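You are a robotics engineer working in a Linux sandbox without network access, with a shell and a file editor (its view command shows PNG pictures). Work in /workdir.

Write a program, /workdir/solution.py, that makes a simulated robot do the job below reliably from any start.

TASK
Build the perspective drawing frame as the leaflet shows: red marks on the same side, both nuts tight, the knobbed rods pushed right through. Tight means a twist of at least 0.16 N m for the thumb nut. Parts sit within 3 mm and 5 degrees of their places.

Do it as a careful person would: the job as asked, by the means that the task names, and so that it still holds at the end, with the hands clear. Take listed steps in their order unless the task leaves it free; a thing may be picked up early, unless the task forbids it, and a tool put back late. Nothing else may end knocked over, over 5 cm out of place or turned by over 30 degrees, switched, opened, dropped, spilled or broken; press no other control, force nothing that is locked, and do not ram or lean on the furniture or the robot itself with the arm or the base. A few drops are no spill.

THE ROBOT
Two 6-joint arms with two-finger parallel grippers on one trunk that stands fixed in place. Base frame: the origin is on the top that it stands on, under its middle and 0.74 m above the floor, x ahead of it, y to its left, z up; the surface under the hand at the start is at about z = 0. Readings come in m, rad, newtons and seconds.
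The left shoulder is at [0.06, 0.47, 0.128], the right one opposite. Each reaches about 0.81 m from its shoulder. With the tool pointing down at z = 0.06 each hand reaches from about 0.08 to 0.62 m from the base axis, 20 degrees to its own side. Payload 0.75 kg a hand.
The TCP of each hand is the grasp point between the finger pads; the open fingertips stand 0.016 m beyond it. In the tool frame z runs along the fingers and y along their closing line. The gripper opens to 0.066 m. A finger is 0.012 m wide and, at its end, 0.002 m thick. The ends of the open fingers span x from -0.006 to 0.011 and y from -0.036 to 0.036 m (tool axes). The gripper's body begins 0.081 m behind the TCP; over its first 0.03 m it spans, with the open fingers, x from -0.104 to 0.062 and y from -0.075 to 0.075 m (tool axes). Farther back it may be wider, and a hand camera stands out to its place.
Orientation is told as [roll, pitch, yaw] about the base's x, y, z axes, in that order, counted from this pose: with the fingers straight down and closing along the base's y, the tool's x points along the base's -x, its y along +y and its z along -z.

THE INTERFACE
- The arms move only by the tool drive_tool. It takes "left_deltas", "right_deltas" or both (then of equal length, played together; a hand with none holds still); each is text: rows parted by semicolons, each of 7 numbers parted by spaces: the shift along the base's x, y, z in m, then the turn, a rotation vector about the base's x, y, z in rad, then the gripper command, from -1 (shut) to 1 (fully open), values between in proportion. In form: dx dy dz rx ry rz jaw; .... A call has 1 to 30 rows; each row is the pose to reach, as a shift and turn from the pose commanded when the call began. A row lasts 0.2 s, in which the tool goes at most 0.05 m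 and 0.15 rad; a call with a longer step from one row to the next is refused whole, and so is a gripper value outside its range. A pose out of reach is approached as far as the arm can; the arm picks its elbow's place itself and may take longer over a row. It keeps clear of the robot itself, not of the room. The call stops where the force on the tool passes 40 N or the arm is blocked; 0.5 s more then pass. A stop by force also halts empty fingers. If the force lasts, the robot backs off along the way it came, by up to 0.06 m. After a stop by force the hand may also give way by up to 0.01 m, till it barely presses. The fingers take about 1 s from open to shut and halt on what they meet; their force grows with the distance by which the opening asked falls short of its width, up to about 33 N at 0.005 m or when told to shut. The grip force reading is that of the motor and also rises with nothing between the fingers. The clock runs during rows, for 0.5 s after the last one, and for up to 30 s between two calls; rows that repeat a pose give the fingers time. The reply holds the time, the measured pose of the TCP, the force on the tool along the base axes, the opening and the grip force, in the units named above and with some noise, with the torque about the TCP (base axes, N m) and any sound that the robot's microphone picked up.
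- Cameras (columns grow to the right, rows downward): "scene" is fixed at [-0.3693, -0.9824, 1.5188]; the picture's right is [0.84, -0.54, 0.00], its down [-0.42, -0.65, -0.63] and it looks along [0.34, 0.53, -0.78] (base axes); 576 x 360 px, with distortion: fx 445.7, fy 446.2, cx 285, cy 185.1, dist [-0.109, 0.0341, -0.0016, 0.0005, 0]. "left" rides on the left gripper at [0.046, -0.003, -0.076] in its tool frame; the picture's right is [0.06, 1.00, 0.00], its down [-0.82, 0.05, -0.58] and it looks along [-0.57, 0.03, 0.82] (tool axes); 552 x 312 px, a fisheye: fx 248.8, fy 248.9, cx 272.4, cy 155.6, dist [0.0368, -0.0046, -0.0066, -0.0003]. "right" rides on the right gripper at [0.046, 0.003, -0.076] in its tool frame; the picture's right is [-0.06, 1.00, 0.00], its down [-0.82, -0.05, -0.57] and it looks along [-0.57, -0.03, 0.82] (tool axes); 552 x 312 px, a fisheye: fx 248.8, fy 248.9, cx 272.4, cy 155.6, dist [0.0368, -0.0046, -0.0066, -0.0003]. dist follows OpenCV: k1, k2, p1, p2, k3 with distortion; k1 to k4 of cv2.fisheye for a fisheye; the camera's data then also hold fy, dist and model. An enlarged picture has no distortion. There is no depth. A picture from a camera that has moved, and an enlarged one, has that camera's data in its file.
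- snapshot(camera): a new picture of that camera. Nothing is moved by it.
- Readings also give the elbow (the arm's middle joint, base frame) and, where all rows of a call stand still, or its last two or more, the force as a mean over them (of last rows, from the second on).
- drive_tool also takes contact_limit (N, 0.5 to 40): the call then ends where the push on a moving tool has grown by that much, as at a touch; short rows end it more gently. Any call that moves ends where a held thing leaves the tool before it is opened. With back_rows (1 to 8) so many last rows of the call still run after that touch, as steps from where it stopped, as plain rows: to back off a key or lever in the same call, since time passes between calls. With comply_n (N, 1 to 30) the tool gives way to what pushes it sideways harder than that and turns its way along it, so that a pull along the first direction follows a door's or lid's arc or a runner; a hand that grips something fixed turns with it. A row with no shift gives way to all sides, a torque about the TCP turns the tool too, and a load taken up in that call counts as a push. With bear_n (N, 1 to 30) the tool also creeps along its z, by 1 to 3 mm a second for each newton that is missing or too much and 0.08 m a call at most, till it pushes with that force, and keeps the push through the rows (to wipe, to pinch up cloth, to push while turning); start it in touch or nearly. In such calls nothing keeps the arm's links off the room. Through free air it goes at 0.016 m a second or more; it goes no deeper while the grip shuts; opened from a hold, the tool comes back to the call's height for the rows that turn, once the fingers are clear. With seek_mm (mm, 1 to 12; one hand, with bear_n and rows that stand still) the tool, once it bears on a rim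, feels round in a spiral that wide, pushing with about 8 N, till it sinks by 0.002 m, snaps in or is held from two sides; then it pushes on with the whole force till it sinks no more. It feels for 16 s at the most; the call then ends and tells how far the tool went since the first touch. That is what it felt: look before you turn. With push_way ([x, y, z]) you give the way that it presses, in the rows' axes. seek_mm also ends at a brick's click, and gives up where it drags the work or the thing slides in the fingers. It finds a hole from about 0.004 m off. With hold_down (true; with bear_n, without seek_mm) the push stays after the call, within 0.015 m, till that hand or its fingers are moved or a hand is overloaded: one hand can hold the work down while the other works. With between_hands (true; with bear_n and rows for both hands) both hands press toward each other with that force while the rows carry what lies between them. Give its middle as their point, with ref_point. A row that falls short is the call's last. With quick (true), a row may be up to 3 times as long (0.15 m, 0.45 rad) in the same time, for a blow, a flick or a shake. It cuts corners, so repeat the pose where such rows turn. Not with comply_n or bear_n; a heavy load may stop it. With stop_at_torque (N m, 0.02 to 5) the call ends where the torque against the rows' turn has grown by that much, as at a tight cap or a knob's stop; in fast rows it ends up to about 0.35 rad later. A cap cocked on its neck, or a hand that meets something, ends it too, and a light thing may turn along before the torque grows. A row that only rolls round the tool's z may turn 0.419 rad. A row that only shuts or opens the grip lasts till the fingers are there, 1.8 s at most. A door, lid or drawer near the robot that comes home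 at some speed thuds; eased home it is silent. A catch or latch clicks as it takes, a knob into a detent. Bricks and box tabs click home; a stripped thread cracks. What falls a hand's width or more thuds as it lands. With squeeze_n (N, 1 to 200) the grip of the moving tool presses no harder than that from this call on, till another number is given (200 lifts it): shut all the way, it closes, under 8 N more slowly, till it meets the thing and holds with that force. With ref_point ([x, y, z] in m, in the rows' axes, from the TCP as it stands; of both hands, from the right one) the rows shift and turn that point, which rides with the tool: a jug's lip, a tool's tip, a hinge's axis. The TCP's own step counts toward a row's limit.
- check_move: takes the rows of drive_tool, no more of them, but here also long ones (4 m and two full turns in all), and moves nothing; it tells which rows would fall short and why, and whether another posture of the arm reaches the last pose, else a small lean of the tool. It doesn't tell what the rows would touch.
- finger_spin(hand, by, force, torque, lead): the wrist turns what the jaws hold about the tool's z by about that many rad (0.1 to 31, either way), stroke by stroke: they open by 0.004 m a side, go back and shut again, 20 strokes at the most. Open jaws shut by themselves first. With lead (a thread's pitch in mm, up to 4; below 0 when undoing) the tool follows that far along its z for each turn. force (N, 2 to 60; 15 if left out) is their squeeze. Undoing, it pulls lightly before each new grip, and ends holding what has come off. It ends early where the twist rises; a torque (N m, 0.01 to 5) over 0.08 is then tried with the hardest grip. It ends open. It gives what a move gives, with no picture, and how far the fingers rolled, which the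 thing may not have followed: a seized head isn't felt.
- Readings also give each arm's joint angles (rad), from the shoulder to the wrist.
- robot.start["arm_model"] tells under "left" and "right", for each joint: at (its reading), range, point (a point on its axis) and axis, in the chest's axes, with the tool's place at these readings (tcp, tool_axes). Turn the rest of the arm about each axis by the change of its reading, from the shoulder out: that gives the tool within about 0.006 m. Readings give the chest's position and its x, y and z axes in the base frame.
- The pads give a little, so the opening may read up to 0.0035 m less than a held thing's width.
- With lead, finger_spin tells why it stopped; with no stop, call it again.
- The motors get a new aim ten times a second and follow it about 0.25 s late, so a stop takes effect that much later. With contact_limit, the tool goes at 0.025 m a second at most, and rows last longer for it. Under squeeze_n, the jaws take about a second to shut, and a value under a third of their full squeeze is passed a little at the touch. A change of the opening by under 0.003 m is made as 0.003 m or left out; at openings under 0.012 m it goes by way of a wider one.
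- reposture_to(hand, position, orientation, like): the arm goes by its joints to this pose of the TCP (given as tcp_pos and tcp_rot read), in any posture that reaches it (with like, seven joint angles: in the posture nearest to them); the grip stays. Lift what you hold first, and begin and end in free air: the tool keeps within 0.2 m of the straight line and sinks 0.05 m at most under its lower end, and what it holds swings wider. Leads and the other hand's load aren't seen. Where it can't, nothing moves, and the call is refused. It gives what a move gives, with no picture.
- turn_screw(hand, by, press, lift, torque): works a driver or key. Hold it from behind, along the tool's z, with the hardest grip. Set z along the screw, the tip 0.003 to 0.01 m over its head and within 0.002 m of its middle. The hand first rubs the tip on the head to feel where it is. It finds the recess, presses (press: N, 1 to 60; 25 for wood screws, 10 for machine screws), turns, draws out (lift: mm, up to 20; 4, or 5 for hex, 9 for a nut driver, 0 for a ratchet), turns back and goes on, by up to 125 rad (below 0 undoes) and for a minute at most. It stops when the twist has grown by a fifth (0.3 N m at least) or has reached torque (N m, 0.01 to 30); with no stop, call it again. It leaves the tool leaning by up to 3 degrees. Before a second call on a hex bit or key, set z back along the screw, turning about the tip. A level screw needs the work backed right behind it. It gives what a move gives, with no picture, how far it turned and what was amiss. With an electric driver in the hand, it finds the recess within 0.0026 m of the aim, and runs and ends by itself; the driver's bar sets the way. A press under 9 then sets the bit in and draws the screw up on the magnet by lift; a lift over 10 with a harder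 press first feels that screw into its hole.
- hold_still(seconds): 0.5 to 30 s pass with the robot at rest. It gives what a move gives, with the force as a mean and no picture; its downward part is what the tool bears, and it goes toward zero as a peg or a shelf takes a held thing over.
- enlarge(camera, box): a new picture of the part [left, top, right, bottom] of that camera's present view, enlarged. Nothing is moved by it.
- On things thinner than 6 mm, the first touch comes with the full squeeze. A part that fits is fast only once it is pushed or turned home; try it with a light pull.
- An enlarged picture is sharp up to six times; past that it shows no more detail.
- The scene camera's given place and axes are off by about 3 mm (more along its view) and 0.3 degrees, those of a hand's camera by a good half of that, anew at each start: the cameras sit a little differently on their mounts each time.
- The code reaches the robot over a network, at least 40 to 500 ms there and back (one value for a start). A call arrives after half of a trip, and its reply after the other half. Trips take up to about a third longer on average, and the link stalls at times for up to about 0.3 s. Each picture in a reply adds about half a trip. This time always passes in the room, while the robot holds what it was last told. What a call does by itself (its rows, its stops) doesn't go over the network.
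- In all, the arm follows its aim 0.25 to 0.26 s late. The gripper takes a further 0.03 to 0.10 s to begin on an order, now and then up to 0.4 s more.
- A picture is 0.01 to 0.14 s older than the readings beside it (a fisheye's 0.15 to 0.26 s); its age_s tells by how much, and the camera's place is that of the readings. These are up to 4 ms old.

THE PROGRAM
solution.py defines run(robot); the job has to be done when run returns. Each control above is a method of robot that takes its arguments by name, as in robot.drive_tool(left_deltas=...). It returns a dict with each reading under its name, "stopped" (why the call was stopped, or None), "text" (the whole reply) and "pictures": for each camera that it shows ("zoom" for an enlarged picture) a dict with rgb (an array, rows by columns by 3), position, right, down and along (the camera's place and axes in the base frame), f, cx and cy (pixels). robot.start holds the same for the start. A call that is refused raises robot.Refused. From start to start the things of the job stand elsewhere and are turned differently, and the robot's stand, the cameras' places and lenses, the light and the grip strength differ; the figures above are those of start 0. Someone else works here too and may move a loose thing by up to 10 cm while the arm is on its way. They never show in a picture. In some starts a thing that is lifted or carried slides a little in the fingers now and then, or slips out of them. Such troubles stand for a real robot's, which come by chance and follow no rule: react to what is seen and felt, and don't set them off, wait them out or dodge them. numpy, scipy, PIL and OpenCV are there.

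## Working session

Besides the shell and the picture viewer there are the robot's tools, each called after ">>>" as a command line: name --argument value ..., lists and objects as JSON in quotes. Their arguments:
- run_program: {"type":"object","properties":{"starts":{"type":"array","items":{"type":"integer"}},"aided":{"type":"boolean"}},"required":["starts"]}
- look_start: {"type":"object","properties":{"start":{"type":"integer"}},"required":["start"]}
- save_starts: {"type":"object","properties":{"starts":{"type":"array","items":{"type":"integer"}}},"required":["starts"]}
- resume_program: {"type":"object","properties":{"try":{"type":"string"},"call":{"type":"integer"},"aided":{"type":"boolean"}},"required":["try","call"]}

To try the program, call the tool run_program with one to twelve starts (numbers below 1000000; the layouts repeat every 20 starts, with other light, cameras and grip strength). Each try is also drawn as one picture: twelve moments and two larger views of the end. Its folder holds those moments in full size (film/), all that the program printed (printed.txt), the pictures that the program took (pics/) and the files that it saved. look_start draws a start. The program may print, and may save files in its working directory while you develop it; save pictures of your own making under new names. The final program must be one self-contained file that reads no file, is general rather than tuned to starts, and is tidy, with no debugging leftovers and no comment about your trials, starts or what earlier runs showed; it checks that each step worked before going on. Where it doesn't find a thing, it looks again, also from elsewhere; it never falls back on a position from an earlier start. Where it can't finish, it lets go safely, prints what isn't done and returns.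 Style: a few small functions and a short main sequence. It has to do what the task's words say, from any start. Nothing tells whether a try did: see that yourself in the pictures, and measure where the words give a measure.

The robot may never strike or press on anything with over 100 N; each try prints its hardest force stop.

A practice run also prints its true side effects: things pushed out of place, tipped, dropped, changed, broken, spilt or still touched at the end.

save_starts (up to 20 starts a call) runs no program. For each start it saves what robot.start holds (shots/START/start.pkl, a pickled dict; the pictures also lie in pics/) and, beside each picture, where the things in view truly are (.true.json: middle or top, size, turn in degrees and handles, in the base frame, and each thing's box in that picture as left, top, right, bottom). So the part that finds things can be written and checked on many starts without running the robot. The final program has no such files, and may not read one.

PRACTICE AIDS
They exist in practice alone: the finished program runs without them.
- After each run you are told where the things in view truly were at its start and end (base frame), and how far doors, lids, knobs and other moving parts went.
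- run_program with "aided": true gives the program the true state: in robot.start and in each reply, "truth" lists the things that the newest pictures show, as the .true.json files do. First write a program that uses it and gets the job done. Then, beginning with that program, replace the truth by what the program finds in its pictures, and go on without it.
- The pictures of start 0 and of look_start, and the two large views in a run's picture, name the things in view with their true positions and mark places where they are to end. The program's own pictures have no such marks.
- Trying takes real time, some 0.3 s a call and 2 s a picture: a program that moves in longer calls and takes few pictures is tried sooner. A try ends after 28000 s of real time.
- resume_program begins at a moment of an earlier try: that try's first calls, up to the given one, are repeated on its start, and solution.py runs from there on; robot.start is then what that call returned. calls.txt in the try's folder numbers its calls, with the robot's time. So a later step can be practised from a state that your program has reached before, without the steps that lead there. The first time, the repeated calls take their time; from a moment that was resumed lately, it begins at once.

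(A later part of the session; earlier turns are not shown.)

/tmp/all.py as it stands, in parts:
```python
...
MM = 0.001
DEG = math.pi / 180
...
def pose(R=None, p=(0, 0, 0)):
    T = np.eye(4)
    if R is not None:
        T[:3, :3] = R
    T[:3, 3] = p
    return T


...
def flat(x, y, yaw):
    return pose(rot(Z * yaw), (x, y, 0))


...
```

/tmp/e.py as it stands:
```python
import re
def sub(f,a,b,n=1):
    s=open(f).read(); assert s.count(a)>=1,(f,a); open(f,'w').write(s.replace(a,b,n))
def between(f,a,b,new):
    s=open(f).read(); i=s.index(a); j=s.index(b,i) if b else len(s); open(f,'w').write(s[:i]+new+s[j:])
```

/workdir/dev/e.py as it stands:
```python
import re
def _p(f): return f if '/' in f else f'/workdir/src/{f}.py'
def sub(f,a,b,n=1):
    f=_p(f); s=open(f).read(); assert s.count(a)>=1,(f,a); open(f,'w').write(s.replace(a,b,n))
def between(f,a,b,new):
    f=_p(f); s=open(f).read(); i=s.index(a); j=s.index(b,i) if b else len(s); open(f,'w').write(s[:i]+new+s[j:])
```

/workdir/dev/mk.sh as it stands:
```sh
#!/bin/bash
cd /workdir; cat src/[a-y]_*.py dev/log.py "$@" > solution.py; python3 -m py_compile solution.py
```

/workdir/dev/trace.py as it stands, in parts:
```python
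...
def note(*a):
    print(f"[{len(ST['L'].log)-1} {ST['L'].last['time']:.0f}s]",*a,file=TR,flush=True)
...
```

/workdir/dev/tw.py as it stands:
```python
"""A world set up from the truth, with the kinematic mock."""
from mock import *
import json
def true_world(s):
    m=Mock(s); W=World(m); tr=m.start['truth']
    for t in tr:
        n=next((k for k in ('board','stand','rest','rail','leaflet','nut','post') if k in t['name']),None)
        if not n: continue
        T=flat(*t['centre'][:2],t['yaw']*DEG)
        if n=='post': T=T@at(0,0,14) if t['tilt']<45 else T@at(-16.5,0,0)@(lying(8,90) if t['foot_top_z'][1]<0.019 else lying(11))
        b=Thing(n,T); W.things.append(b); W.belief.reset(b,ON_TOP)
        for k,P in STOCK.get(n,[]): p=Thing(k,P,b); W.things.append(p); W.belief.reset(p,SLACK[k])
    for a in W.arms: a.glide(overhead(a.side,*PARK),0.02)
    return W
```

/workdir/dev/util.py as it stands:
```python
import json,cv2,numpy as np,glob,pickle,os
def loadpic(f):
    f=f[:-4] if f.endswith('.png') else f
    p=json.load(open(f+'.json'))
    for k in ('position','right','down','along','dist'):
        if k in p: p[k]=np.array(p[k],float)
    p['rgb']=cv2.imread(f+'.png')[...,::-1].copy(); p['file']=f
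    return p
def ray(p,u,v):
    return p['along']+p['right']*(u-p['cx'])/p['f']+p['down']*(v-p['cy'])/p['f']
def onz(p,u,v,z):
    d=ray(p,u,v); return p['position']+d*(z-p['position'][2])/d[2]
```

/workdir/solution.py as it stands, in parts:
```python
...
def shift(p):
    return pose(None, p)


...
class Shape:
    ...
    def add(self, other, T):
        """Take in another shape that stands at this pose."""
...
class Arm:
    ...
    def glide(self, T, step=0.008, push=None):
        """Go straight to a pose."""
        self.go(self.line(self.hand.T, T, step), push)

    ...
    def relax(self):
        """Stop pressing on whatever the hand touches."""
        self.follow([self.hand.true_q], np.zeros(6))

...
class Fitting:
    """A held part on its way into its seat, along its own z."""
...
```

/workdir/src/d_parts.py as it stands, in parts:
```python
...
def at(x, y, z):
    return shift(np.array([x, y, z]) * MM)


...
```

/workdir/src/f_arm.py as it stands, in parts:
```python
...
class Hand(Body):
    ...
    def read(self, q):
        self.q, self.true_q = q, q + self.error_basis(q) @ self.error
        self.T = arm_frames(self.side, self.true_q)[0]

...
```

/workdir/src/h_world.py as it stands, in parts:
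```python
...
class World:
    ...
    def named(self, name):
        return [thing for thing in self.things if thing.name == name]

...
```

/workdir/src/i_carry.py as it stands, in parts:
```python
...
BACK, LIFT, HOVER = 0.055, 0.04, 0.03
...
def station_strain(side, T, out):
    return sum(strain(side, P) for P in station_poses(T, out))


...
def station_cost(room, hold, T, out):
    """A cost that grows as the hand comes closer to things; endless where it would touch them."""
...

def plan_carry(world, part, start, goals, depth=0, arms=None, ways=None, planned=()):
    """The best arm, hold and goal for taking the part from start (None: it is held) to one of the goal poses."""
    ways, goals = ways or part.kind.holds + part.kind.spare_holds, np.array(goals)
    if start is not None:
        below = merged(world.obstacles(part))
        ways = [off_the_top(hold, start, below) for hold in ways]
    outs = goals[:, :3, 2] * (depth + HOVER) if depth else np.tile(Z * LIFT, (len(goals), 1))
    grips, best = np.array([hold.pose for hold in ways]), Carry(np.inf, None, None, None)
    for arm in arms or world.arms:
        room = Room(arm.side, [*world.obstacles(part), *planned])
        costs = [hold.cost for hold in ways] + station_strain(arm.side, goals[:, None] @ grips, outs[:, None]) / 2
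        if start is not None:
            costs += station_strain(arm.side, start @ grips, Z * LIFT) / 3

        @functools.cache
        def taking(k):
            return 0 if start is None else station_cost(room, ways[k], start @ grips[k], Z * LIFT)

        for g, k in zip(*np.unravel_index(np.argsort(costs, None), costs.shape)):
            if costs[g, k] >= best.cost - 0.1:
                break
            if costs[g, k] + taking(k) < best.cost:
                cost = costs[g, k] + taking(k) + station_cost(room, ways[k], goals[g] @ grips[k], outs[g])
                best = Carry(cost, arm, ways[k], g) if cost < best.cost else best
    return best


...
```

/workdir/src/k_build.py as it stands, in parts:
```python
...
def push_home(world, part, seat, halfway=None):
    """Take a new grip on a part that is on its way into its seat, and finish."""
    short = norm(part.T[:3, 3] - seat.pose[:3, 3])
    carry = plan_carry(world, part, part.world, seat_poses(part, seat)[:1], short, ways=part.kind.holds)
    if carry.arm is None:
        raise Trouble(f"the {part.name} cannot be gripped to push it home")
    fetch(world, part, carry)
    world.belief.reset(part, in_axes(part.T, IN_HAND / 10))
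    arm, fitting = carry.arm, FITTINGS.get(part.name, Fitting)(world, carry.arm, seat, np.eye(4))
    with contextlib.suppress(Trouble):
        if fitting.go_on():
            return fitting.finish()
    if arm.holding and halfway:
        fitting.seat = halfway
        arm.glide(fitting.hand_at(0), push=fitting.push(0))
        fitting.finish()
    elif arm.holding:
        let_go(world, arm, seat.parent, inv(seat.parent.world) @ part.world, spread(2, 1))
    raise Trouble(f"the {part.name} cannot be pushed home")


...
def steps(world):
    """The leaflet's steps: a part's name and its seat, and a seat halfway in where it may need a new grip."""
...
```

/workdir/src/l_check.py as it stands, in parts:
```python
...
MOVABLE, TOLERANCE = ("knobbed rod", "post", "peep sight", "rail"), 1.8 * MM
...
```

>>> run_program --starts '[400,401,402,403,404,405,406,407,408,409]'

```text
start 400: the program ran to its end; ended at 2260 s after 916 calls; force stops 2, the hardest at 40 N; side effects: none; picture: runs/041_start400/film.png
truly, at the start (base frame, m): weighted base board middle [0.271, -0.028, 0.019], turned 1.0 degrees; drilled upright middle [0.37, 0.285, 0.09], turned -91.0 degrees; drilled upright middle [0.369, 0.22, 0.09], turned -91.0 degrees; plain grid rod middle [0.298, 0.289, 0.085], turned -91.0 degrees; plain grid rod middle [0.297, 0.244, 0.085], turned -91.0 degrees; plain grid rod middle [0.296, 0.199, 0.085], turned -91.0 degrees; sight post middle [0.213, 0.323, 0.031], turned -69.0 degrees; peep sight middle [0.297, 0.151, 0.043], turned -91.0 degrees; knobbed grid rod middle [0.34, -0.387, 0.02], turned 170.0 degrees; knobbed grid rod middle [0.389, -0.395, 0.02], turned 170.0 degrees; head rail middle [0.145, -0.246, 0.008],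 turned 132.0 degrees; thumb nut middle [0.443, -0.135, 0.009], turned 166.0 degrees; thumb nut middle [0.472, -0.278, 0.009], turned -139.0 degrees; drilled stand middle [0.334, 0.215, 0.015], turned -91.0 degrees; leaflet middle [0.622, -0.15, 0.133], turned -95.0 degrees; notched rest middle [0.365, -0.388, 0.012], turned -99.0 degrees
truly, at the end (base frame, m): weighted base board middle [0.235, -0.029, 0.019], turned -101.0 degrees; drilled upright middle [0.282, -0.131, 0.097], turned -101.0 degrees; drilled upright middle [0.316, 0.048, 0.097], turned -102.0 degrees; plain grid rod middle [0.301, -0.083, 0.092], turned -26.0 degrees; plain grid rod middle [0.309, -0.044, 0.092], turned -101.0 degrees; plain grid rod middle [0.317, -0.004, 0.092], turned 103.0 degrees; sight post middle [0.161, -0.015, 0.042], turned -101.0 degrees; peep sight middle [0.161, -0.015, 0.085], turned -101.0 degrees; knobbed grid rod middle [0.298, -0.047, 0.076], turned 169.0 degrees; knobbed grid rod middle [0.298, -0.05, 0.116], turned 169.0 degrees; head rail middle [0.303, -0.043, 0.165], turned -101.0 degrees; thumb nut middle [0.316, 0.048, 0.181], turned -120.0 degrees; thumb nut middle [0.282, -0.131, 0.181], turned -91.0 degrees; notched rest middle [0.364, -0.387, 0.012], turned -100.0 degrees; drilled stand middle [0.333, 0.216, 0.015], turned -92.0 degrees
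A thumb nut is tightened with about 0.22 N m.
A thumb nut is tightened with about 0.25 N m.
The frame is not finished: the knobbed rod cannot be gripped to push it home.

start 401: the program ran to its end; ended at 1619 s after 747 calls; force stops 0; side effects: none; picture: runs/041_start401/film.png
truly, at the start (base frame, m): weighted base board middle [0.309, 0.025, 0.019], turned -92.0 degrees; drilled upright middle [0.291, 0.362, 0.09], turned -106.0 degrees; drilled upright middle [0.273, 0.299, 0.09], turned -106.0 degrees; plain grid rod middle [0.222, 0.384, 0.085], turned -106.0 degrees; plain grid rod middle [0.21, 0.341, 0.085], turned -106.0 degrees; plain grid rod middle [0.198, 0.297, 0.085], turned -106.0 degrees; sight post middle [0.371, 0.189, 0.031], turned 121.0 degrees; peep sight middle [0.187, 0.25, 0.043], turned -106.0 degrees; knobbed grid rod middle [0.221, -0.251, 0.02], turned 164.0 degrees; knobbed grid rod middle [0.269, -0.264, 0.02], turned 164.0 degrees; head rail middle [0.132, -0.128, 0.008], turned -95.0 degrees; thumb nut middle [0.346, -0.181, 0.009], turned 34.0 degrees; thumb nut middle [0.368, -0.232, 0.009], turned -156.0 degrees; notched rest middle [0.246, -0.254, 0.012], turned -106.0 degrees; drilled stand middle [0.238, 0.304, 0.015], turned -106.0 degrees; leaflet middle [0.583, 0.017, 0.133], turned -90.0 degrees
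truly, at the end (base frame, m): weighted base board middle [0.221, 0.027, 0.019], turned -90.0 degrees; drilled upright middle [0.287, -0.064, 0.097], turned -91.0 degrees; drilled upright middle [0.286, 0.118, 0.097], turned -92.0 degrees; plain grid rod middle [0.296, -0.013, 0.092], turned -113.0 degrees; plain grid rod middle [0.296, 0.027, 0.092], turned -95.0 degrees; plain grid rod middle [0.296, 0.067, 0.092], turned -90.0 degrees; sight post middle [0.146, 0.027, 0.042], turned 90.0 degrees; peep sight middle [0.146, 0.027, 0.085], turned 91.0 degrees; knobbed grid rod middle [0.286, 0.022, 0.116], turned -180.0 degrees; knobbed grid rod middle [0.286, 0.022, 0.076], turned -180.0 degrees; head rail middle [0.29, 0.027, 0.165], turned -89.0 degrees; thumb nut middle [0.287, -0.064, 0.181], turned 96.0 degrees; thumb nut middle [0.286, 0.118, 0.181], turned -112.0 degrees; drilled stand middle [0.238, 0.304, 0.015], turned -106.0 degrees; notched rest middle [0.243, -0.254, 0.012], turned -106.0 degrees
A thumb nut is tightened with about 0.19 N m.
A thumb nut is tightened with about 0.18 N m.
The frame is built, and its parts are seen to be in their places.

start 402: the program ran to its end; ended at 1527 s after 761 calls; force stops 0; side effects: none; picture: runs/041_start402/film.png
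truly, at the start (base frame, m): weighted base board middle [0.334, -0.016, 0.019], turned -81.0 degrees; drilled upright middle [0.275, 0.359, 0.09], turned -57.0 degrees; drilled upright middle [0.31, 0.305, 0.09], turned -57.0 degrees; plain grid rod middle [0.213, 0.322, 0.085], turned -57.0 degrees; plain grid rod middle [0.237, 0.285, 0.085], turned -57.0 degrees; plain grid rod middle [0.262, 0.247, 0.085], turned -57.0 degrees; sight post middle [0.508, 0.033, 0.031], turned 1.0 degrees; peep sight middle [0.29, 0.208, 0.043], turned -57.0 degrees; knobbed grid rod middle [0.334, -0.307, 0.02], turned -171.0 degrees; knobbed grid rod middle [0.384, -0.299, 0.02], turned -171.0 degrees; head rail middle [0.118, -0.235, 0.008], turned 95.0 degrees; thumb nut middle [0.468, -0.188, 0.009], turned 154.0 degrees; thumb nut middle [0.505, -0.277, 0.009], turned 102.0 degrees; notched rest middle [0.359, -0.3, 0.012], turned -81.0 degrees; drilled stand middle [0.284, 0.282, 0.015], turned -57.0 degrees; leaflet middle [0.643, -0.002, 0.133], turned -91.0 degrees
truly, at the end (base frame, m): weighted base board middle [0.22, 0.018, 0.019], turned -97.0 degrees; drilled upright middle [0.275, -0.08, 0.097], turned -99.0 degrees; drilled upright middle [0.296, 0.101, 0.097], turned -99.0 degrees; plain grid rod middle [0.29, -0.03, 0.092], turned -97.0 degrees; plain grid rod middle [0.295, 0.009, 0.092], turned 56.0 degrees; plain grid rod middle [0.3, 0.049, 0.092], turned -96.0 degrees; sight post middle [0.146, 0.027, 0.042], turned -97.0 degrees; peep sight middle [0.145, 0.027, 0.085], turned -96.0 degrees; knobbed grid rod middle [0.285, 0.005, 0.076], turned 173.0 degrees; knobbed grid rod middle [0.284, 0.004, 0.116], turned 173.0 degrees; head rail middle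 [0.289, 0.009, 0.165], turned -96.0 degrees; thumb nut middle [0.296, 0.101, 0.181], turned -161.0 degrees; thumb nut middle [0.275, -0.08, 0.181], turned 141.0 degrees; drilled stand middle [0.284, 0.282, 0.015], turned -57.0 degrees; notched rest middle [0.358, -0.3, 0.012], turned -80.0 degrees
A thumb nut is tightened with about 0.17 N m.
A thumb nut is tightened with about 0.20 N m.
The frame is built, and its parts are seen to be in their places.

start 403: the program ran to its end; ended at 1722 s after 730 calls; force stops 0; side effects: none; picture: runs/041_start403/film.png
truly, at the start (base frame, m): weighted base board middle [0.384, 0.043, 0.019], turned 177.0 degrees; drilled upright middle [0.252, 0.345, 0.09], turned -90.0 degrees; drilled upright middle [0.252, 0.28, 0.09], turned -90.0 degrees; plain grid rod middle [0.18, 0.348, 0.085], turned -90.0 degrees; plain grid rod middle [0.18, 0.303, 0.085], turned -90.0 degrees; plain grid rod middle [0.18, 0.258, 0.085], turned -90.0 degrees; sight post middle [0.47, 0.186, 0.031], turned 11.0 degrees; peep sight middle [0.183, 0.21, 0.043], turned -90.0 degrees; knobbed grid rod middle [0.315, -0.229, 0.02], turned -177.0 degrees; knobbed grid rod middle [0.365, -0.225, 0.02], turned -177.0 degrees; head rail middle [0.178, -0.237, 0.008], turned -140.0 degrees; thumb nut middle [0.427, -0.106, 0.009], turned 26.0 degrees; thumb nut middle [0.542, -0.184, 0.009], turned -160.0 degrees; drilled stand middle [0.217, 0.275, 0.015], turned -90.0 degrees; notched rest middle [0.339, -0.224, 0.012], turned -86.0 degrees; leaflet middle [0.645, 0.146, 0.133], turned -91.0 degrees
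truly, at the end (base frame, m): weighted base board middle [0.209, 0.022, 0.019], turned -91.0 degrees; drilled upright middle [0.273, -0.07, 0.097], turned -93.0 degrees; drilled upright middle [0.275, 0.112, 0.097], turned -93.0 degrees; plain grid rod middle [0.283, -0.019, 0.092], turned -42.0 degrees; plain grid rod middle [0.284, 0.021, 0.092], turned 20.0 degrees; plain grid rod middle [0.285, 0.06, 0.092], turned -49.0 degrees; sight post middle [0.134, 0.024, 0.042], turned -91.0 degrees; peep sight middle [0.134, 0.023, 0.085], turned -91.0 degrees; knobbed grid rod middle [0.274, 0.016, 0.076], turned 179.0 degrees; knobbed grid rod middle [0.274, 0.016, 0.116], turned 179.0 degrees; head rail middle [0.278, 0.021, 0.165], turned -91.0 degrees; thumb nut middle [0.273, -0.07, 0.182], turned 40.0 degrees; thumb nut middle [0.276, 0.111, 0.182], turned -50.0 degrees; drilled stand middle [0.217, 0.276, 0.015], turned -90.0 degrees; notched rest middle [0.339, -0.224, 0.012], turned -87.0 degrees
A thumb nut is tightened with about 0.23 N m.
A thumb nut is tightened with about 0.23 N m.
The frame is built, and its parts are seen to be in their places.

start 404: the program ran to its end; ended at 1610 s after 655 calls; force stops 0; side effects: none; picture: runs/041_start404/film.png
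truly, at the start (base frame, m): weighted base board middle [0.226, 0.078, 0.019], turned -28.0 degrees; drilled upright middle [0.293, 0.442, 0.09], turned -55.0 degrees; drilled upright middle [0.33, 0.389, 0.09], turned -55.0 degrees; plain grid rod middle [0.232, 0.403, 0.085], turned -55.0 degrees; plain grid rod middle [0.258, 0.366, 0.085], turned -55.0 degrees; plain grid rod middle [0.283, 0.329, 0.085], turned -55.0 degrees; sight post middle [0.444, 0.126, 0.031], turned -110.0 degrees; peep sight middle [0.312, 0.291, 0.043], turned -55.0 degrees; knobbed grid rod middle [0.31, -0.225, 0.02], turned 175.0 degrees; knobbed grid rod middle [0.36, -0.229, 0.02], turned 175.0 degrees; head rail middle [0.186, -0.225, 0.008], turned -108.0 degrees; thumb nut middle [0.454, -0.097, 0.009], turned -21.0 degrees; thumb nut middle [0.519, -0.143, 0.009], turned -116.0 degrees; notched rest middle [0.335, -0.224, 0.012], turned -95.0 degrees; drilled stand middle [0.304, 0.365, 0.015], turned -55.0 degrees; leaflet middle [0.586, 0.153, 0.133], turned -89.0 degrees
truly, at the end (base frame, m): weighted base board middle [0.218, 0.025, 0.019], turned -90.0 degrees; drilled upright middle [0.283, -0.066, 0.097], turned -92.0 degrees; drilled upright middle [0.282, 0.116, 0.097], turned -92.0 degrees; plain grid rod middle [0.293, 0.025, 0.092], turned -87.0 degrees; plain grid rod middle [0.293, 0.065, 0.092], turned -51.0 degrees; plain grid rod middle [0.293, -0.015, 0.092], turned 24.0 degrees; sight post middle [0.143, 0.025, 0.042], turned 90.0 degrees; peep sight middle [0.143, 0.025, 0.085], turned -90.0 degrees; knobbed grid rod middle [0.283, 0.019, 0.116], turned -180.0 degrees; knobbed grid rod middle [0.283, 0.019, 0.076], turned -180.0 degrees; head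 rail middle [0.287, 0.024, 0.165], turned -89.0 degrees; thumb nut middle [0.283, -0.066, 0.181], turned 0.0 degrees; thumb nut middle [0.282, 0.116, 0.181], turned -176.0 degrees; drilled stand middle [0.304, 0.365, 0.015], turned -55.0 degrees; notched rest middle [0.335, -0.224, 0.012], turned -95.0 degrees
A thumb nut is tightened with about 0.23 N m.
A thumb nut is tightened with about 0.21 N m.
The frame is built, and its parts are seen to be in their places.

start 405: the program ran to its end; ended at 1474 s after 614 calls; force stops 0; side effects: none; picture: runs/041_start405/film.png
truly, at the start (base frame, m): weighted base board middle [0.342, 0.003, 0.019], turned -91.0 degrees; drilled upright middle [0.354, 0.362, 0.09], turned -98.0 degrees; drilled upright middle [0.345, 0.297, 0.09], turned -98.0 degrees; plain grid rod middle [0.283, 0.375, 0.085], turned -98.0 degrees; plain grid rod middle [0.277, 0.33, 0.085], turned -98.0 degrees; plain grid rod middle [0.271, 0.286, 0.085], turned -98.0 degrees; sight post middle [0.212, 0.254, 0.031], turned 94.0 degrees; peep sight middle [0.266, 0.238, 0.043], turned -98.0 degrees; knobbed grid rod middle [0.325, -0.323, 0.02], turned 171.0 degrees; knobbed grid rod middle [0.374, -0.33, 0.02], turned 171.0 degrees; head rail middle [0.169, -0.274, 0.008], turned -75.0 degrees; thumb nut middle [0.372, -0.174, 0.009], turned 70.0 degrees; thumb nut middle [0.456, -0.153, 0.009], turned 141.0 degrees; drilled stand middle [0.31, 0.297, 0.015], turned -98.0 degrees; notched rest middle [0.35, -0.323, 0.012], turned -98.0 degrees; leaflet middle [0.656, 0.005, 0.133], turned -90.0 degrees
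truly, at the end (base frame, m): weighted base board middle [0.218, 0.024, 0.019], turned -89.0 degrees; drilled upright middle [0.285, -0.066, 0.097], turned -90.0 degrees; drilled upright middle [0.282, 0.116, 0.097], turned -92.0 degrees; plain grid rod middle [0.294, -0.015, 0.092], turned -92.0 degrees; plain grid rod middle [0.293, 0.025, 0.092], turned -88.0 degrees; plain grid rod middle [0.293, 0.065, 0.092], turned -89.0 degrees; sight post middle [0.143, 0.023, 0.042], turned 91.0 degrees; peep sight middle [0.143, 0.023, 0.085], turned -89.0 degrees; knobbed grid rod middle [0.284, 0.019, 0.116], turned -179.0 degrees; knobbed grid rod middle [0.284, 0.02, 0.076], turned -179.0 degrees; head rail middle [0.287, 0.024, 0.165], turned -89.0 degrees; thumb nut middle [0.285, -0.066, 0.181], turned -2.0 degrees; thumb nut middle [0.282, 0.116, 0.181], turned -166.0 degrees; drilled stand middle [0.309, 0.298, 0.015], turned -98.0 degrees; notched rest middle [0.349, -0.323, 0.012], turned -99.0 degrees
A thumb nut is tightened with about 0.23 N m.
A thumb nut is tightened with about 0.24 N m.
The frame is built, and its parts are seen to be in their places.

start 406: the program ran to its end; ended at 1462 s after 647 calls; force stops 0; side effects: none; picture: runs/041_start406/film.png
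truly, at the start (base frame, m): weighted base board middle [0.361, -0.023, 0.019], turned -89.0 degrees; drilled upright middle [0.412, 0.36, 0.09], turned -82.0 degrees; drilled upright middle [0.422, 0.295, 0.09], turned -82.0 degrees; plain grid rod middle [0.341, 0.352, 0.085], turned -82.0 degrees; plain grid rod middle [0.347, 0.308, 0.085], turned -82.0 degrees; plain grid rod middle [0.353, 0.263, 0.085], turned -82.0 degrees; sight post middle [0.183, -0.083, 0.031], turned 15.0 degrees; peep sight middle [0.362, 0.216, 0.043], turned -82.0 degrees; knobbed grid rod middle [0.362, -0.316, 0.02], turned -173.0 degrees; knobbed grid rod middle [0.411, -0.309, 0.02], turned -173.0 degrees; head rail middle [0.099, -0.204, 0.008], turned -69.0 degrees; thumb nut middle [0.499, -0.174, 0.009], turned -58.0 degrees; thumb nut middle [0.533, -0.322, 0.009], turned 93.0 degrees; drilled stand middle [0.388, 0.285, 0.015], turned -82.0 degrees; notched rest middle [0.386, -0.31, 0.012], turned -82.0 degrees; leaflet middle [0.64, -0.068, 0.133], turned -88.0 degrees
truly, at the end (base frame, m): weighted base board middle [0.227, 0.021, 0.019], turned -91.0 degrees; drilled upright middle [0.291, -0.071, 0.097], turned -92.0 degrees; drilled upright middle [0.293, 0.11, 0.097], turned -93.0 degrees; plain grid rod middle [0.301, -0.02, 0.092], turned 138.0 degrees; plain grid rod middle [0.302, 0.06, 0.092], turned -89.0 degrees; plain grid rod middle [0.301, 0.02, 0.092], turned -114.0 degrees; sight post middle [0.152, 0.022, 0.042], turned 89.0 degrees; peep sight middle [0.151, 0.021, 0.085], turned -91.0 degrees; knobbed grid rod middle [0.292, 0.015, 0.076], turned 177.0 degrees; knobbed grid rod middle [0.292, 0.015, 0.116], turned 177.0 degrees; head rail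 middle [0.296, 0.019, 0.165], turned -90.0 degrees; thumb nut middle [0.293, 0.11, 0.182], turned 132.0 degrees; thumb nut middle [0.291, -0.071, 0.181], turned 134.0 degrees; drilled stand middle [0.386, 0.286, 0.015], turned -82.0 degrees; notched rest middle [0.386, -0.31, 0.012], turned -83.0 degrees
A thumb nut is tightened with about 0.22 N m.
A thumb nut is tightened with about 0.25 N m.
The frame is built, and its parts are seen to be in their places.

start 407: the program ran to its end; ended at 1302 s after 618 calls; force stops 0; side effects: none; picture: runs/041_start407/film.png
truly, at the start (base frame, m): weighted base board middle [0.247, 0.069, 0.019], turned -13.0 degrees; drilled upright middle [0.474, 0.381, 0.09], turned -104.0 degrees; drilled upright middle [0.459, 0.318, 0.09], turned -104.0 degrees; plain grid rod middle [0.405, 0.401, 0.085], turned -104.0 degrees; plain grid rod middle [0.394, 0.358, 0.085], turned -104.0 degrees; plain grid rod middle [0.383, 0.314, 0.085], turned -104.0 degrees; sight post middle [0.258, 0.476, 0.031], turned -57.0 degrees; peep sight middle [0.374, 0.267, 0.043], turned -104.0 degrees; knobbed grid rod middle [0.339, -0.227, 0.02], turned -156.0 degrees; knobbed grid rod middle [0.385, -0.206, 0.02], turned -156.0 degrees; head rail middle [0.146, -0.204, 0.008], turned 105.0 degrees; thumb nut middle [0.46, -0.04, 0.009], turned 31.0 degrees; thumb nut middle [0.476, -0.103, 0.009], turned 148.0 degrees; drilled stand middle [0.423, 0.322, 0.015], turned -104.0 degrees; notched rest middle [0.361, -0.214, 0.012], turned -65.0 degrees; leaflet middle [0.652, 0.062, 0.133], turned -89.0 degrees
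truly, at the end (base frame, m): weighted base board middle [0.223, 0.041, 0.019], turned -94.0 degrees; drilled upright middle [0.281, -0.054, 0.097], turned -96.0 degrees; drilled upright middle [0.294, 0.127, 0.097], turned -96.0 degrees; plain grid rod middle [0.295, -0.004, 0.092], turned -31.0 degrees; plain grid rod middle [0.297, 0.036, 0.092], turned -96.0 degrees; plain grid rod middle [0.3, 0.075, 0.092], turned -96.0 degrees; sight post middle [0.148, 0.047, 0.042], turned 86.0 degrees; peep sight middle [0.148, 0.047, 0.085], turned -94.0 degrees; knobbed grid rod middle [0.287, 0.031, 0.076], turned 175.0 degrees; knobbed grid rod middle [0.287, 0.031, 0.116], turned 175.0 degrees; head rail middle [0.291, 0.036, 0.165], turned -94.0 degrees; thumb nut middle [0.294, 0.127, 0.182], turned -162.0 degrees; thumb nut middle [0.281, -0.054, 0.181], turned -154.0 degrees; drilled stand middle [0.421, 0.322, 0.015], turned -104.0 degrees; notched rest middle [0.361, -0.214, 0.012], turned -65.0 degrees
A thumb nut is tightened with about 0.23 N m.
A thumb nut is tightened with about 0.25 N m.
The frame is built, and its parts are seen to be in their places.

start 408: the program ran to its end; ended at 1748 s after 724 calls; force stops 0; side effects: none; picture: runs/041_start408/film.png
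truly, at the start (base frame, m): weighted base board middle [0.371, -0.044, 0.019], turned 10.0 degrees; drilled upright middle [0.404, 0.27, 0.09], turned -91.0 degrees; drilled upright middle [0.403, 0.205, 0.09], turned -91.0 degrees; plain grid rod middle [0.332, 0.274, 0.085], turned -91.0 degrees; plain grid rod middle [0.332, 0.229, 0.085], turned -91.0 degrees; plain grid rod middle [0.331, 0.184, 0.085], turned -91.0 degrees; sight post middle [0.182, 0.154, 0.031], turned -60.0 degrees; peep sight middle [0.332, 0.136, 0.043], turned -91.0 degrees; knobbed grid rod middle [0.315, -0.37, 0.02], turned 176.0 degrees; knobbed grid rod middle [0.365, -0.373, 0.02], turned 176.0 degrees; head rail middle [0.219, -0.334, 0.008], turned -79.0 degrees; thumb nut middle [0.477, -0.239, 0.009], turned -95.0 degrees; thumb nut middle [0.605, -0.367, 0.009], turned -73.0 degrees; drilled stand middle [0.368, 0.2, 0.015], turned -91.0 degrees; notched rest middle [0.34, -0.368, 0.012], turned -93.0 degrees; leaflet middle [0.651, -0.052, 0.133], turned -91.0 degrees
truly, at the end (base frame, m): weighted base board middle [0.193, -0.006, 0.019], turned -73.0 degrees; drilled upright middle [0.281, -0.074, 0.097], turned -75.0 degrees; drilled upright middle [0.229, 0.1, 0.097], turned -76.0 degrees; plain grid rod middle [0.276, -0.023, 0.092], turned -74.0 degrees; plain grid rod middle [0.265, 0.016, 0.092], turned -142.0 degrees; plain grid rod middle [0.253, 0.054, 0.092], turned -73.0 degrees; sight post middle [0.121, -0.027, 0.042], turned -72.0 degrees; peep sight middle [0.121, -0.026, 0.085], turned -72.0 degrees; knobbed grid rod middle [0.257, 0.008, 0.076], turned -164.0 degrees; knobbed grid rod middle [0.257, 0.008, 0.116], turned -164.0 degrees; head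 rail middle [0.259, 0.014, 0.165], turned -73.0 degrees; thumb nut middle [0.281, -0.074, 0.181], turned 7.0 degrees; thumb nut middle [0.229, 0.1, 0.181], turned 5.0 degrees; notched rest middle [0.34, -0.368, 0.012], turned -93.0 degrees
A thumb nut is tightened with about 0.24 N m.
A thumb nut is tightened with about 0.23 N m.
The frame is built, and its parts are seen to be in their places.

start 409: the program ran to its end; ended at 1269 s after 615 calls; force stops 0; side effects: none; picture: runs/041_start409/film.png
truly, at the start (base frame, m): weighted base board middle [0.308, 0.022, 0.019], turned -98.0 degrees; drilled upright middle [0.42, 0.358, 0.09], turned -107.0 degrees; drilled upright middle [0.401, 0.296, 0.09], turned -107.0 degrees; plain grid rod middle [0.352, 0.382, 0.085], turned -107.0 degrees; plain grid rod middle [0.339, 0.339, 0.085], turned -107.0 degrees; plain grid rod middle [0.326, 0.295, 0.085], turned -107.0 degrees; sight post middle [0.145, 0.29, 0.031], turned -136.0 degrees; peep sight middle [0.314, 0.249, 0.043], turned -107.0 degrees; knobbed grid rod middle [0.29, -0.267, 0.02], turned 174.0 degrees; knobbed grid rod middle [0.34, -0.272, 0.02], turned 174.0 degrees; head rail middle [0.102, -0.236, 0.008], turned -101.0 degrees; thumb nut middle [0.42, -0.163, 0.009], turned 69.0 degrees; thumb nut middle [0.51, -0.153, 0.009], turned 147.0 degrees; notched rest middle [0.315, -0.266, 0.012], turned -96.0 degrees; drilled stand middle [0.366, 0.301, 0.015], turned -107.0 degrees; leaflet middle [0.592, 0.096, 0.133], turned -87.0 degrees
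truly, at the end (base frame, m): weighted base board middle [0.208, 0.034, 0.019], turned -87.0 degrees; drilled upright middle [0.278, -0.053, 0.097], turned -87.0 degrees; drilled upright middle [0.269, 0.128, 0.097], turned -90.0 degrees; plain grid rod middle [0.286, -0.002, 0.092], turned 115.0 degrees; plain grid rod middle [0.283, 0.038, 0.092], turned -89.0 degrees; plain grid rod middle [0.281, 0.078, 0.092], turned -45.0 degrees; sight post middle [0.133, 0.03, 0.042], turned -87.0 degrees; peep sight middle [0.133, 0.03, 0.085], turned -87.0 degrees; knobbed grid rod middle [0.274, 0.032, 0.116], turned -177.0 degrees; knobbed grid rod middle [0.274, 0.032, 0.076], turned -177.0 degrees; head rail middle [0.277, 0.038, 0.165], turned -87.0 degrees; thumb nut middle [0.278, -0.053, 0.181], turned 89.0 degrees; thumb nut middle [0.269, 0.128, 0.181], turned 150.0 degrees; notched rest middle [0.313, -0.266, 0.012], turned -97.0 degrees; drilled stand middle [0.366, 0.301, 0.015], turned -107.0 degrees
A thumb nut is tightened with about 0.24 N m.
A thumb nut is tightened with about 0.25 N m.
The frame is built, and its parts are seen to be in their places.
```

```bash
cd /workdir; ls runs/041_start400 | head; ls runs/041_start400/pics | wc -l; ls runs/041_start400/pics | tail -n 12; ls runs/041_start400/film; cat runs/041_start400/printed.txt; tail -n 60 runs/041_start400/calls.txt | awk '{printf "%s %s %s; ", $1,$2,substr($4,1,3)}'; cmp solution.py keep/solution_041.py && echo same
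```

```text
calls.txt
film
film.png
pics
printed.txt
solution.py
474
956_zoom.json
956_zoom.png
958_zoom.json
958_zoom.png
960_zoom.json
960_zoom.png
962_zoom.json
962_zoom.png
965_zoom.json
965_zoom.png
968_zoom.json
968_zoom.png
00_0s.png
01_40s.png
02_94s.png
03_227s.png
04_398s.png
05_570s.png
06_714s.png
07_980s.png
08_1343s.png
09_1746s.png
10_1948s.png
11_2260s.png
A thumb nut is tightened with about 0.22 N m.
A thumb nut is tightened with about 0.25 N m.
The frame is not finished: the knobbed rod cannot be gripped to push it home.
857 2093.5 dri; 858 2093.7 enl; 859 2095.9 dri; 860 2100.4 dri; 861 2100.6 enl; 862 2104.7 dri; 863 2104.8 enl; 864 2105.1 enl; 865 2105.4 enl; 866 2108.2 dri; 867 2108.4 enl; 868 2111.8 dri; 869 2112.0 enl; 870 2115.8 dri; 871 2116.0 enl; 872 2129.9 dri; 873 2130.1 enl; 874 2136.9 dri; 875 2143.1 dri; 876 2143.2 enl; 877 2150.3 dri; 878 2157.8 dri; 879 2157.9 enl; 880 2159.8 dri; 881 2162.3 dri; 882 2167.9 dri; 883 2172.4 dri; 884 2172.6 enl; 885 2176.7 dri; 886 2176.8 enl; 887 2177.1 enl; 888 2177.3 enl; 889 2180.3 dri; 890 2180.5 enl; 891 2183.7 dri; 892 2183.9 enl; 893 2187.8 dri; 894 2187.9 enl; 895 2190.1 dri; 896 2194.7 dri; 897 2194.8 enl; 898 2198.9 dri; 899 2199.1 enl; 900 2199.3 enl; 901 2199.6 enl; 902 2202.7 dri; 903 2202.8 enl; 904 2206.1 dri; 905 2206.2 enl; 906 2210.1 dri; 907 2210.2 enl; 908 2224.1 dri; 909 2224.2 enl; 910 2231.0 dri; 911 2237.2 dri; 912 2237.4 enl; 913 2244.6 dri; 914 2252.1 dri; 915 2252.3 enl; 916 2260.0 dri; same
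```

View /workdir/runs/041_start400/film.png

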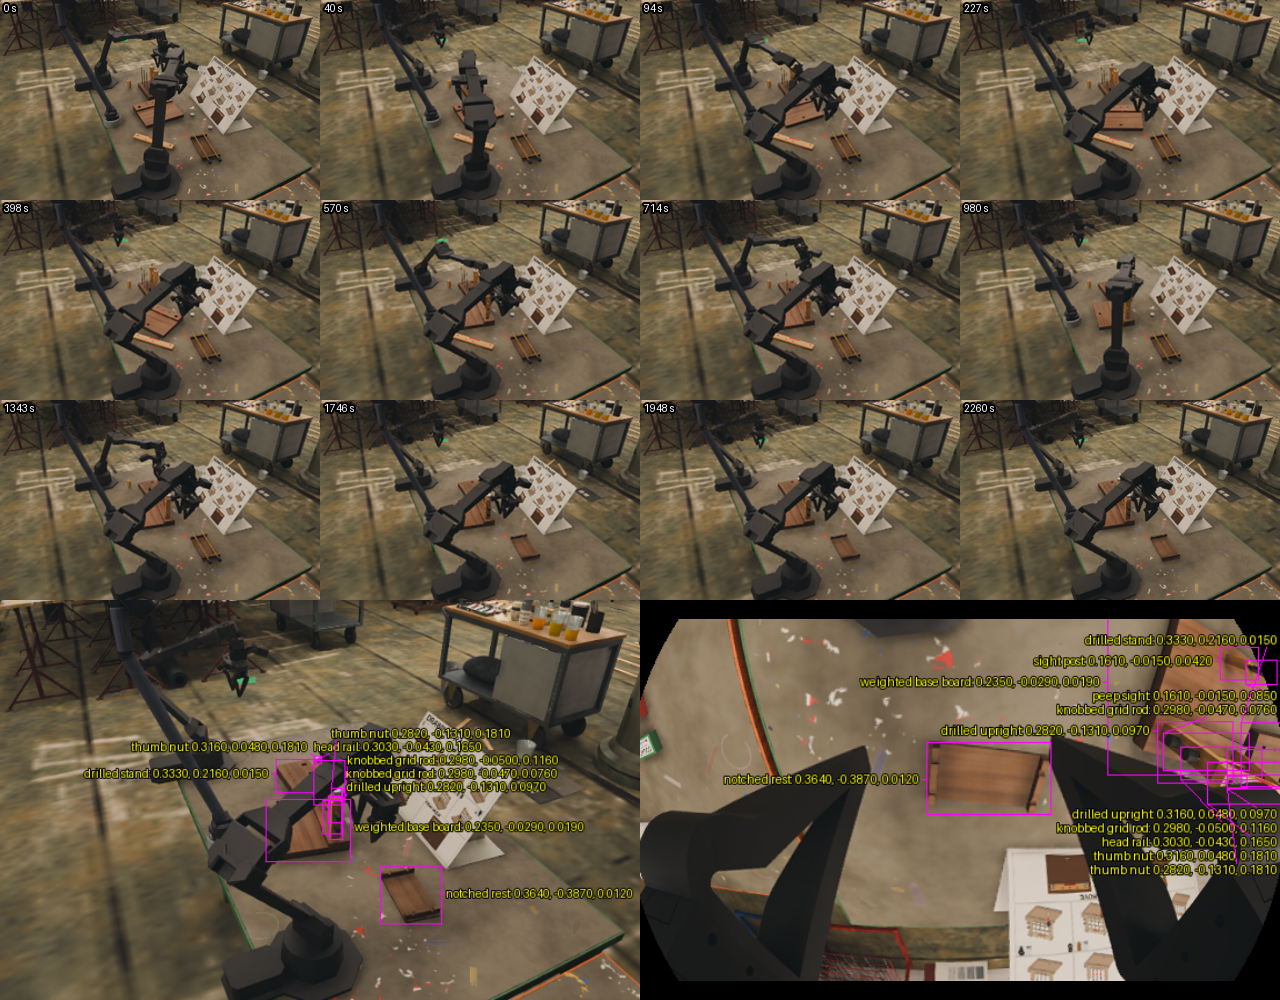

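```bash
cd /workdir/dev; cat mock.py | head -50; cat > ph.py <<'E'
"""ph.py: can built parts be gripped to push them home, for board poses round the work pose"""
from tw import *
def built_world(s,b):
    W=true_world(s); board=W.named('board')[0]; board.T=flat(b[0]*MM,b[1]*MM,b[2]*DEG)
    for name,*seats in steps(W):
        p=next(t for t in W.named(name) if not t.built); p.parent,p.T,p.seat=seats[0].parent,seats[0].pose,seats[0]
    return W
if __name__=='__main__':
  for s,b in [(0,(235,-29,-101)),(1,(221,27,-90)),(8,(193,-6,-73)),(17,(200,20,-77)),(7,(223,41,-94))]:
    W=built_world(s,b); out=[]
    for p in W.things:
        if p.name in MOVABLE:
            p.T=p.seat.pose@at(0,0,3.7); t0=time.time()
            c=eval(sys.argv[1]); out.append(f'{p.name[:3]}{p.T[2,3]*1e3:.0f}:{c.arm.side[0] if c.arm else None}/{c.cost:.1f}'); p.T=p.seat.pose
    print(s,b,*out)
E
OMP_NUM_THREADS=1 python3 ph.py "plan_carry(W,p,p.world,seat_poses(p,p.seat)[:1],0.0037,ways=p.kind.holds)"
```

```text
"""Kinematic stand-in for the robot: checks reach and code only."""
from base import *
import pickle,json,copy
class Mock:
    class Refused(Exception): pass
    def __init__(s,start):
        s.start=pickle.load(open(f'/workdir/shots/{start}/start.pkl','rb'))
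        s.start['truth']=json.load(open(f'/workdir/shots/{start}/pics/000_scene.true.json'))['things']
        s.T={k:read_pose(s.start,k) for k in SIDE}; s.q={k:read_joints(s.start,k) for k in SIDE}; s.jaw={k:OPEN for k in SIDE}; s.time=0; s.calls=0; s.shots=0
        s.mount={k:inv(s.T[k])@camera_pose(s.start['pictures'][k]) for k in SIDE}
    def reply(s):
        r=dict(stopped=None,text='',pictures={},time=s.time); s.calls+=1
        for k in SIDE:
            r[k+'_tcp_pos']=s.T[k][:3,3]; r[k+'_tcp_rot']=Rotation.from_matrix(s.T[k][:3,:3]@DOWN).as_euler('xyz'); r[k+'_joint angles']=np.insert(s.q[k],2,0)
            r[k+'_opening']=s.jaw[k]; r[k+'_force']=[0,0,0]; r[k+'_torque']=[0,0,0]; r[k+'_grasp_force']=0
        return r
    def drive_tool(s,**kw):
        for k in SIDE:
            if k+'_deltas' in kw:
                rows=np.array([[float(x) for x in r.split()] for r in kw[k+'_deltas'].split(';')]); T0=s.T[k]
                for r in rows:
                    T=moved(T0,r[:6]); q=joint_angles(k,T)
                    if np.isnan(q).any() or (q<JOINT_LOW).any() or (q>JOINT_HIGH).any() or np.abs(q-s.q[k]).max()>0.5: print('MOCK bad row',k,T[:3,3]*1e3,q,s.q[k])
                    if not np.isnan(q).any(): s.q[k]=q
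                    s.T[k]=T
                s.jaw[k]=(rows[-1,6]+1)/2*OPEN
        s.time+=0.2*len(rows)+0.7
        return s.reply()
    def reposture_to(s,hand,position,orientation,like):
        s.T[hand]=pose(Rotation.from_euler('xyz',orientation).as_matrix()@DOWN,position); return s.reply()
    def enlarge(s,camera,box):
        s.shots+=1
        C=s.T[camera]@s.mount[camera] if camera in SIDE else camera_pose(s.start['pictures']['scene'])
        return dict(pictures=dict(zoom=dict(rgb=np.zeros((64,64,3),np.uint8),f=50,cx=32,cy=32,position=C[:3,3],right=C[:3,0],down=C[:3,1],along=C[:3,2])))
    def __getattr__(s,n): return lambda **kw:s.reply()
if __name__=='__main__':
    import os; os.chdir('/tmp'); G={}; exec(compile(open('/workdir/solution.py').read(),'/workdir/solution.py','exec'),G); m=Mock(int(sys.argv[1])); G['run'](m); print(m.time,m.calls,m.shots)
0 (235, -29, -101) pos29:l/0.0 rai161:r/0.0 pee36:l/0.5 kno77:r/3.2 kno117:None/inf
1 (221, 27, -90) pos29:l/0.0 rai161:l/0.1 kno77:r/3.1 kno117:None/inf pee36:l/0.5
8 (193, -6, -73) pos29:l/0.0 rai161:l/0.1 kno77:r/3.1 kno117:None/inf pee36:r/0.5
17 (200, 20, -77) pos29:l/0.0 rai161:l/0.0 pee36:l/0.5 kno77:r/3.1 kno117:None/inf
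7 (223, 41, -94) pos29:l/0.0 rai161:l/0.0 kno77:r/3.2 kno117:None/inf pee36:l/0.5
```

```bash
cd /workdir; cat > /tmp/t4.py <<'E'
exec(open('/workdir/dev/e.py').read())
sub('i_carry','arms=None, ways=None, planned=()):','arms=None, ways=None, planned=(), lift=LIFT):')
sub('i_carry','station_strain(arm.side, start @ grips, Z * LIFT) / 3','station_strain(arm.side, start @ grips, Z * lift) / 3')
sub('i_carry','station_cost(room, ways[k], start @ grips[k], Z * LIFT)','station_cost(room, ways[k], start @ grips[k], Z * lift)')
sub('k_build','short, ways=part.kind.holds)\n    if carry.arm is None','short, ways=part.kind.holds, lift=0)\n    if carry.arm is None')
E
python3 /tmp/t4.py; cd dev; cat base.py | head; sed -i 's/p.T=p.seat.pose@at(0,0,3.7)/p.T=p.seat.pose@at(0,0,D*1e3)/; s/^if __name__==.__main__.:/D=float(sys.argv[2])*MM\nif __name__=="__main__":/' ph.py; for d in 2 4 10 25 50; do echo $d; OMP_NUM_THREADS=1 python3 ph.py "plan_carry(W,p,p.world,seat_poses(p,p.seat)[:1],D,ways=p.kind.holds,lift=0)" $d | sed 's/pos[^ ]*//;s/rai[^ ]*//;s/pee[^ ]*//'; done
```

```text
import sys,types,glob,time; sys.path.insert(0,'/workdir/dev')
from util import *; from draw import *
S=types.ModuleType('S'); exec(compile(''.join(open(f).read() for f in sorted(glob.glob('/workdir/src/[a-y]_*.py'))),'sol','exec'),S.__dict__)
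globals().update({k:v for k,v in S.__dict__.items() if not k.startswith('__')})
np.set_printoptions(precision=2,suppress=True,linewidth=200)
U=np.r_[[MM]*3,[DEG]*3]
def dims(D,keys,items,free,reaches=(8,6,4,3,2,2),prior=0.1):
    """items: (view, body, make_shape(D), others, setup); free: {body: cov}"""
    bodies=list(free); first=[b.T for b in bodies]; n=len(keys); N=n+6*len(bodies)
    for reach in reaches:
2
0 (235, -29, -101)    kno77:r/3.6 kno117:r/3.5
1 (221, 27, -90)   kno77:r/3.5 kno117:r/3.5 
8 (193, -6, -73)   kno77:r/3.5 kno117:r/3.5 
17 (200, 20, -77)    kno77:r/3.5 kno117:r/3.5
7 (223, 41, -94)   kno77:r/3.6 kno117:r/3.5 
4
0 (235, -29, -101)    kno77:r/3.0 kno117:r/2.9
1 (221, 27, -90)   kno77:r/2.9 kno117:r/2.9 
8 (193, -6, -73)   kno77:r/2.9 kno117:r/2.9 
17 (200, 20, -77)    kno77:r/2.9 kno117:r/2.9
7 (223, 41, -94)   kno77:r/3.0 kno117:r/2.9 
10
0 (235, -29, -101)    kno77:r/2.2 kno117:r/2.1
1 (221, 27, -90)   kno77:r/2.1 kno117:r/2.1 
8 (193, -6, -73)   kno77:r/2.1 kno117:r/2.1 
17 (200, 20, -77)    kno77:r/2.1 kno117:r/2.1
7 (223, 41, -94)   kno77:r/2.2 kno117:r/2.1 
25
0 (235, -29, -101)    kno77:r/2.2 kno117:r/2.1
1 (221, 27, -90)   kno77:r/2.1 kno117:r/2.1 
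8 (193, -6, -73)   kno77:r/2.1 kno117:r/2.1 
17 (200, 20, -77)    kno77:r/2.1 kno117:r/2.1
7 (223, 41, -94)   kno77:r/2.2 kno117:r/2.1 
50
0 (235, -29, -101)    kno77:r/2.3 kno117:r/2.1
1 (221, 27, -90)   kno77:r/2.1 kno117:r/2.1 
8 (193, -6, -73)   kno77:r/2.1 kno117:r/2.1 
17 (200, 20, -77)    kno77:r/2.1 kno117:r/2.1
7 (223, 41, -94)   kno77:r/2.1 kno117:r/2.1 
```

```bash
cd /workdir; cat > dev/dk.py <<'E'

# ---- dev: leave the knobbed rods short, and push everything home once
_fin=Fitting.finish; SHORTED=set()
def fin_(f):
    if isinstance(f,Threading) and len(f.seat.mouths)==2 and id(f.part) not in SHORTED:
        SHORTED.add(id(f.part)); d=np.random.default_rng(int(ST['L'].last['time']*10)).uniform(2.5,6)*MM; note('SHORTED',d)
        f.arm.relax(); f.arm.glide(shift(f.axis*d)@f.arm.hand.T,0.002)
    return _fin(f)
Fitting.finish=fin_
_ins=inspect; ONCE=[1]
def inspect(w):
    r=_ins(w)
    if ONCE: ONCE.pop(); r+=[p for p in w.things if p.name in ('post','peep sight','rail') and p not in r]
    return r
E
dev/mk.sh dev/trace.py dev/dk.py; tail -n 5 solution.py
```

```text
_ins=inspect; ONCE=[1]
def inspect(w):
    r=_ins(w)
    if ONCE: ONCE.pop(); r+=[p for p in w.things if p.name in ('post','peep sight','rail') and p not in r]
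    return r
```

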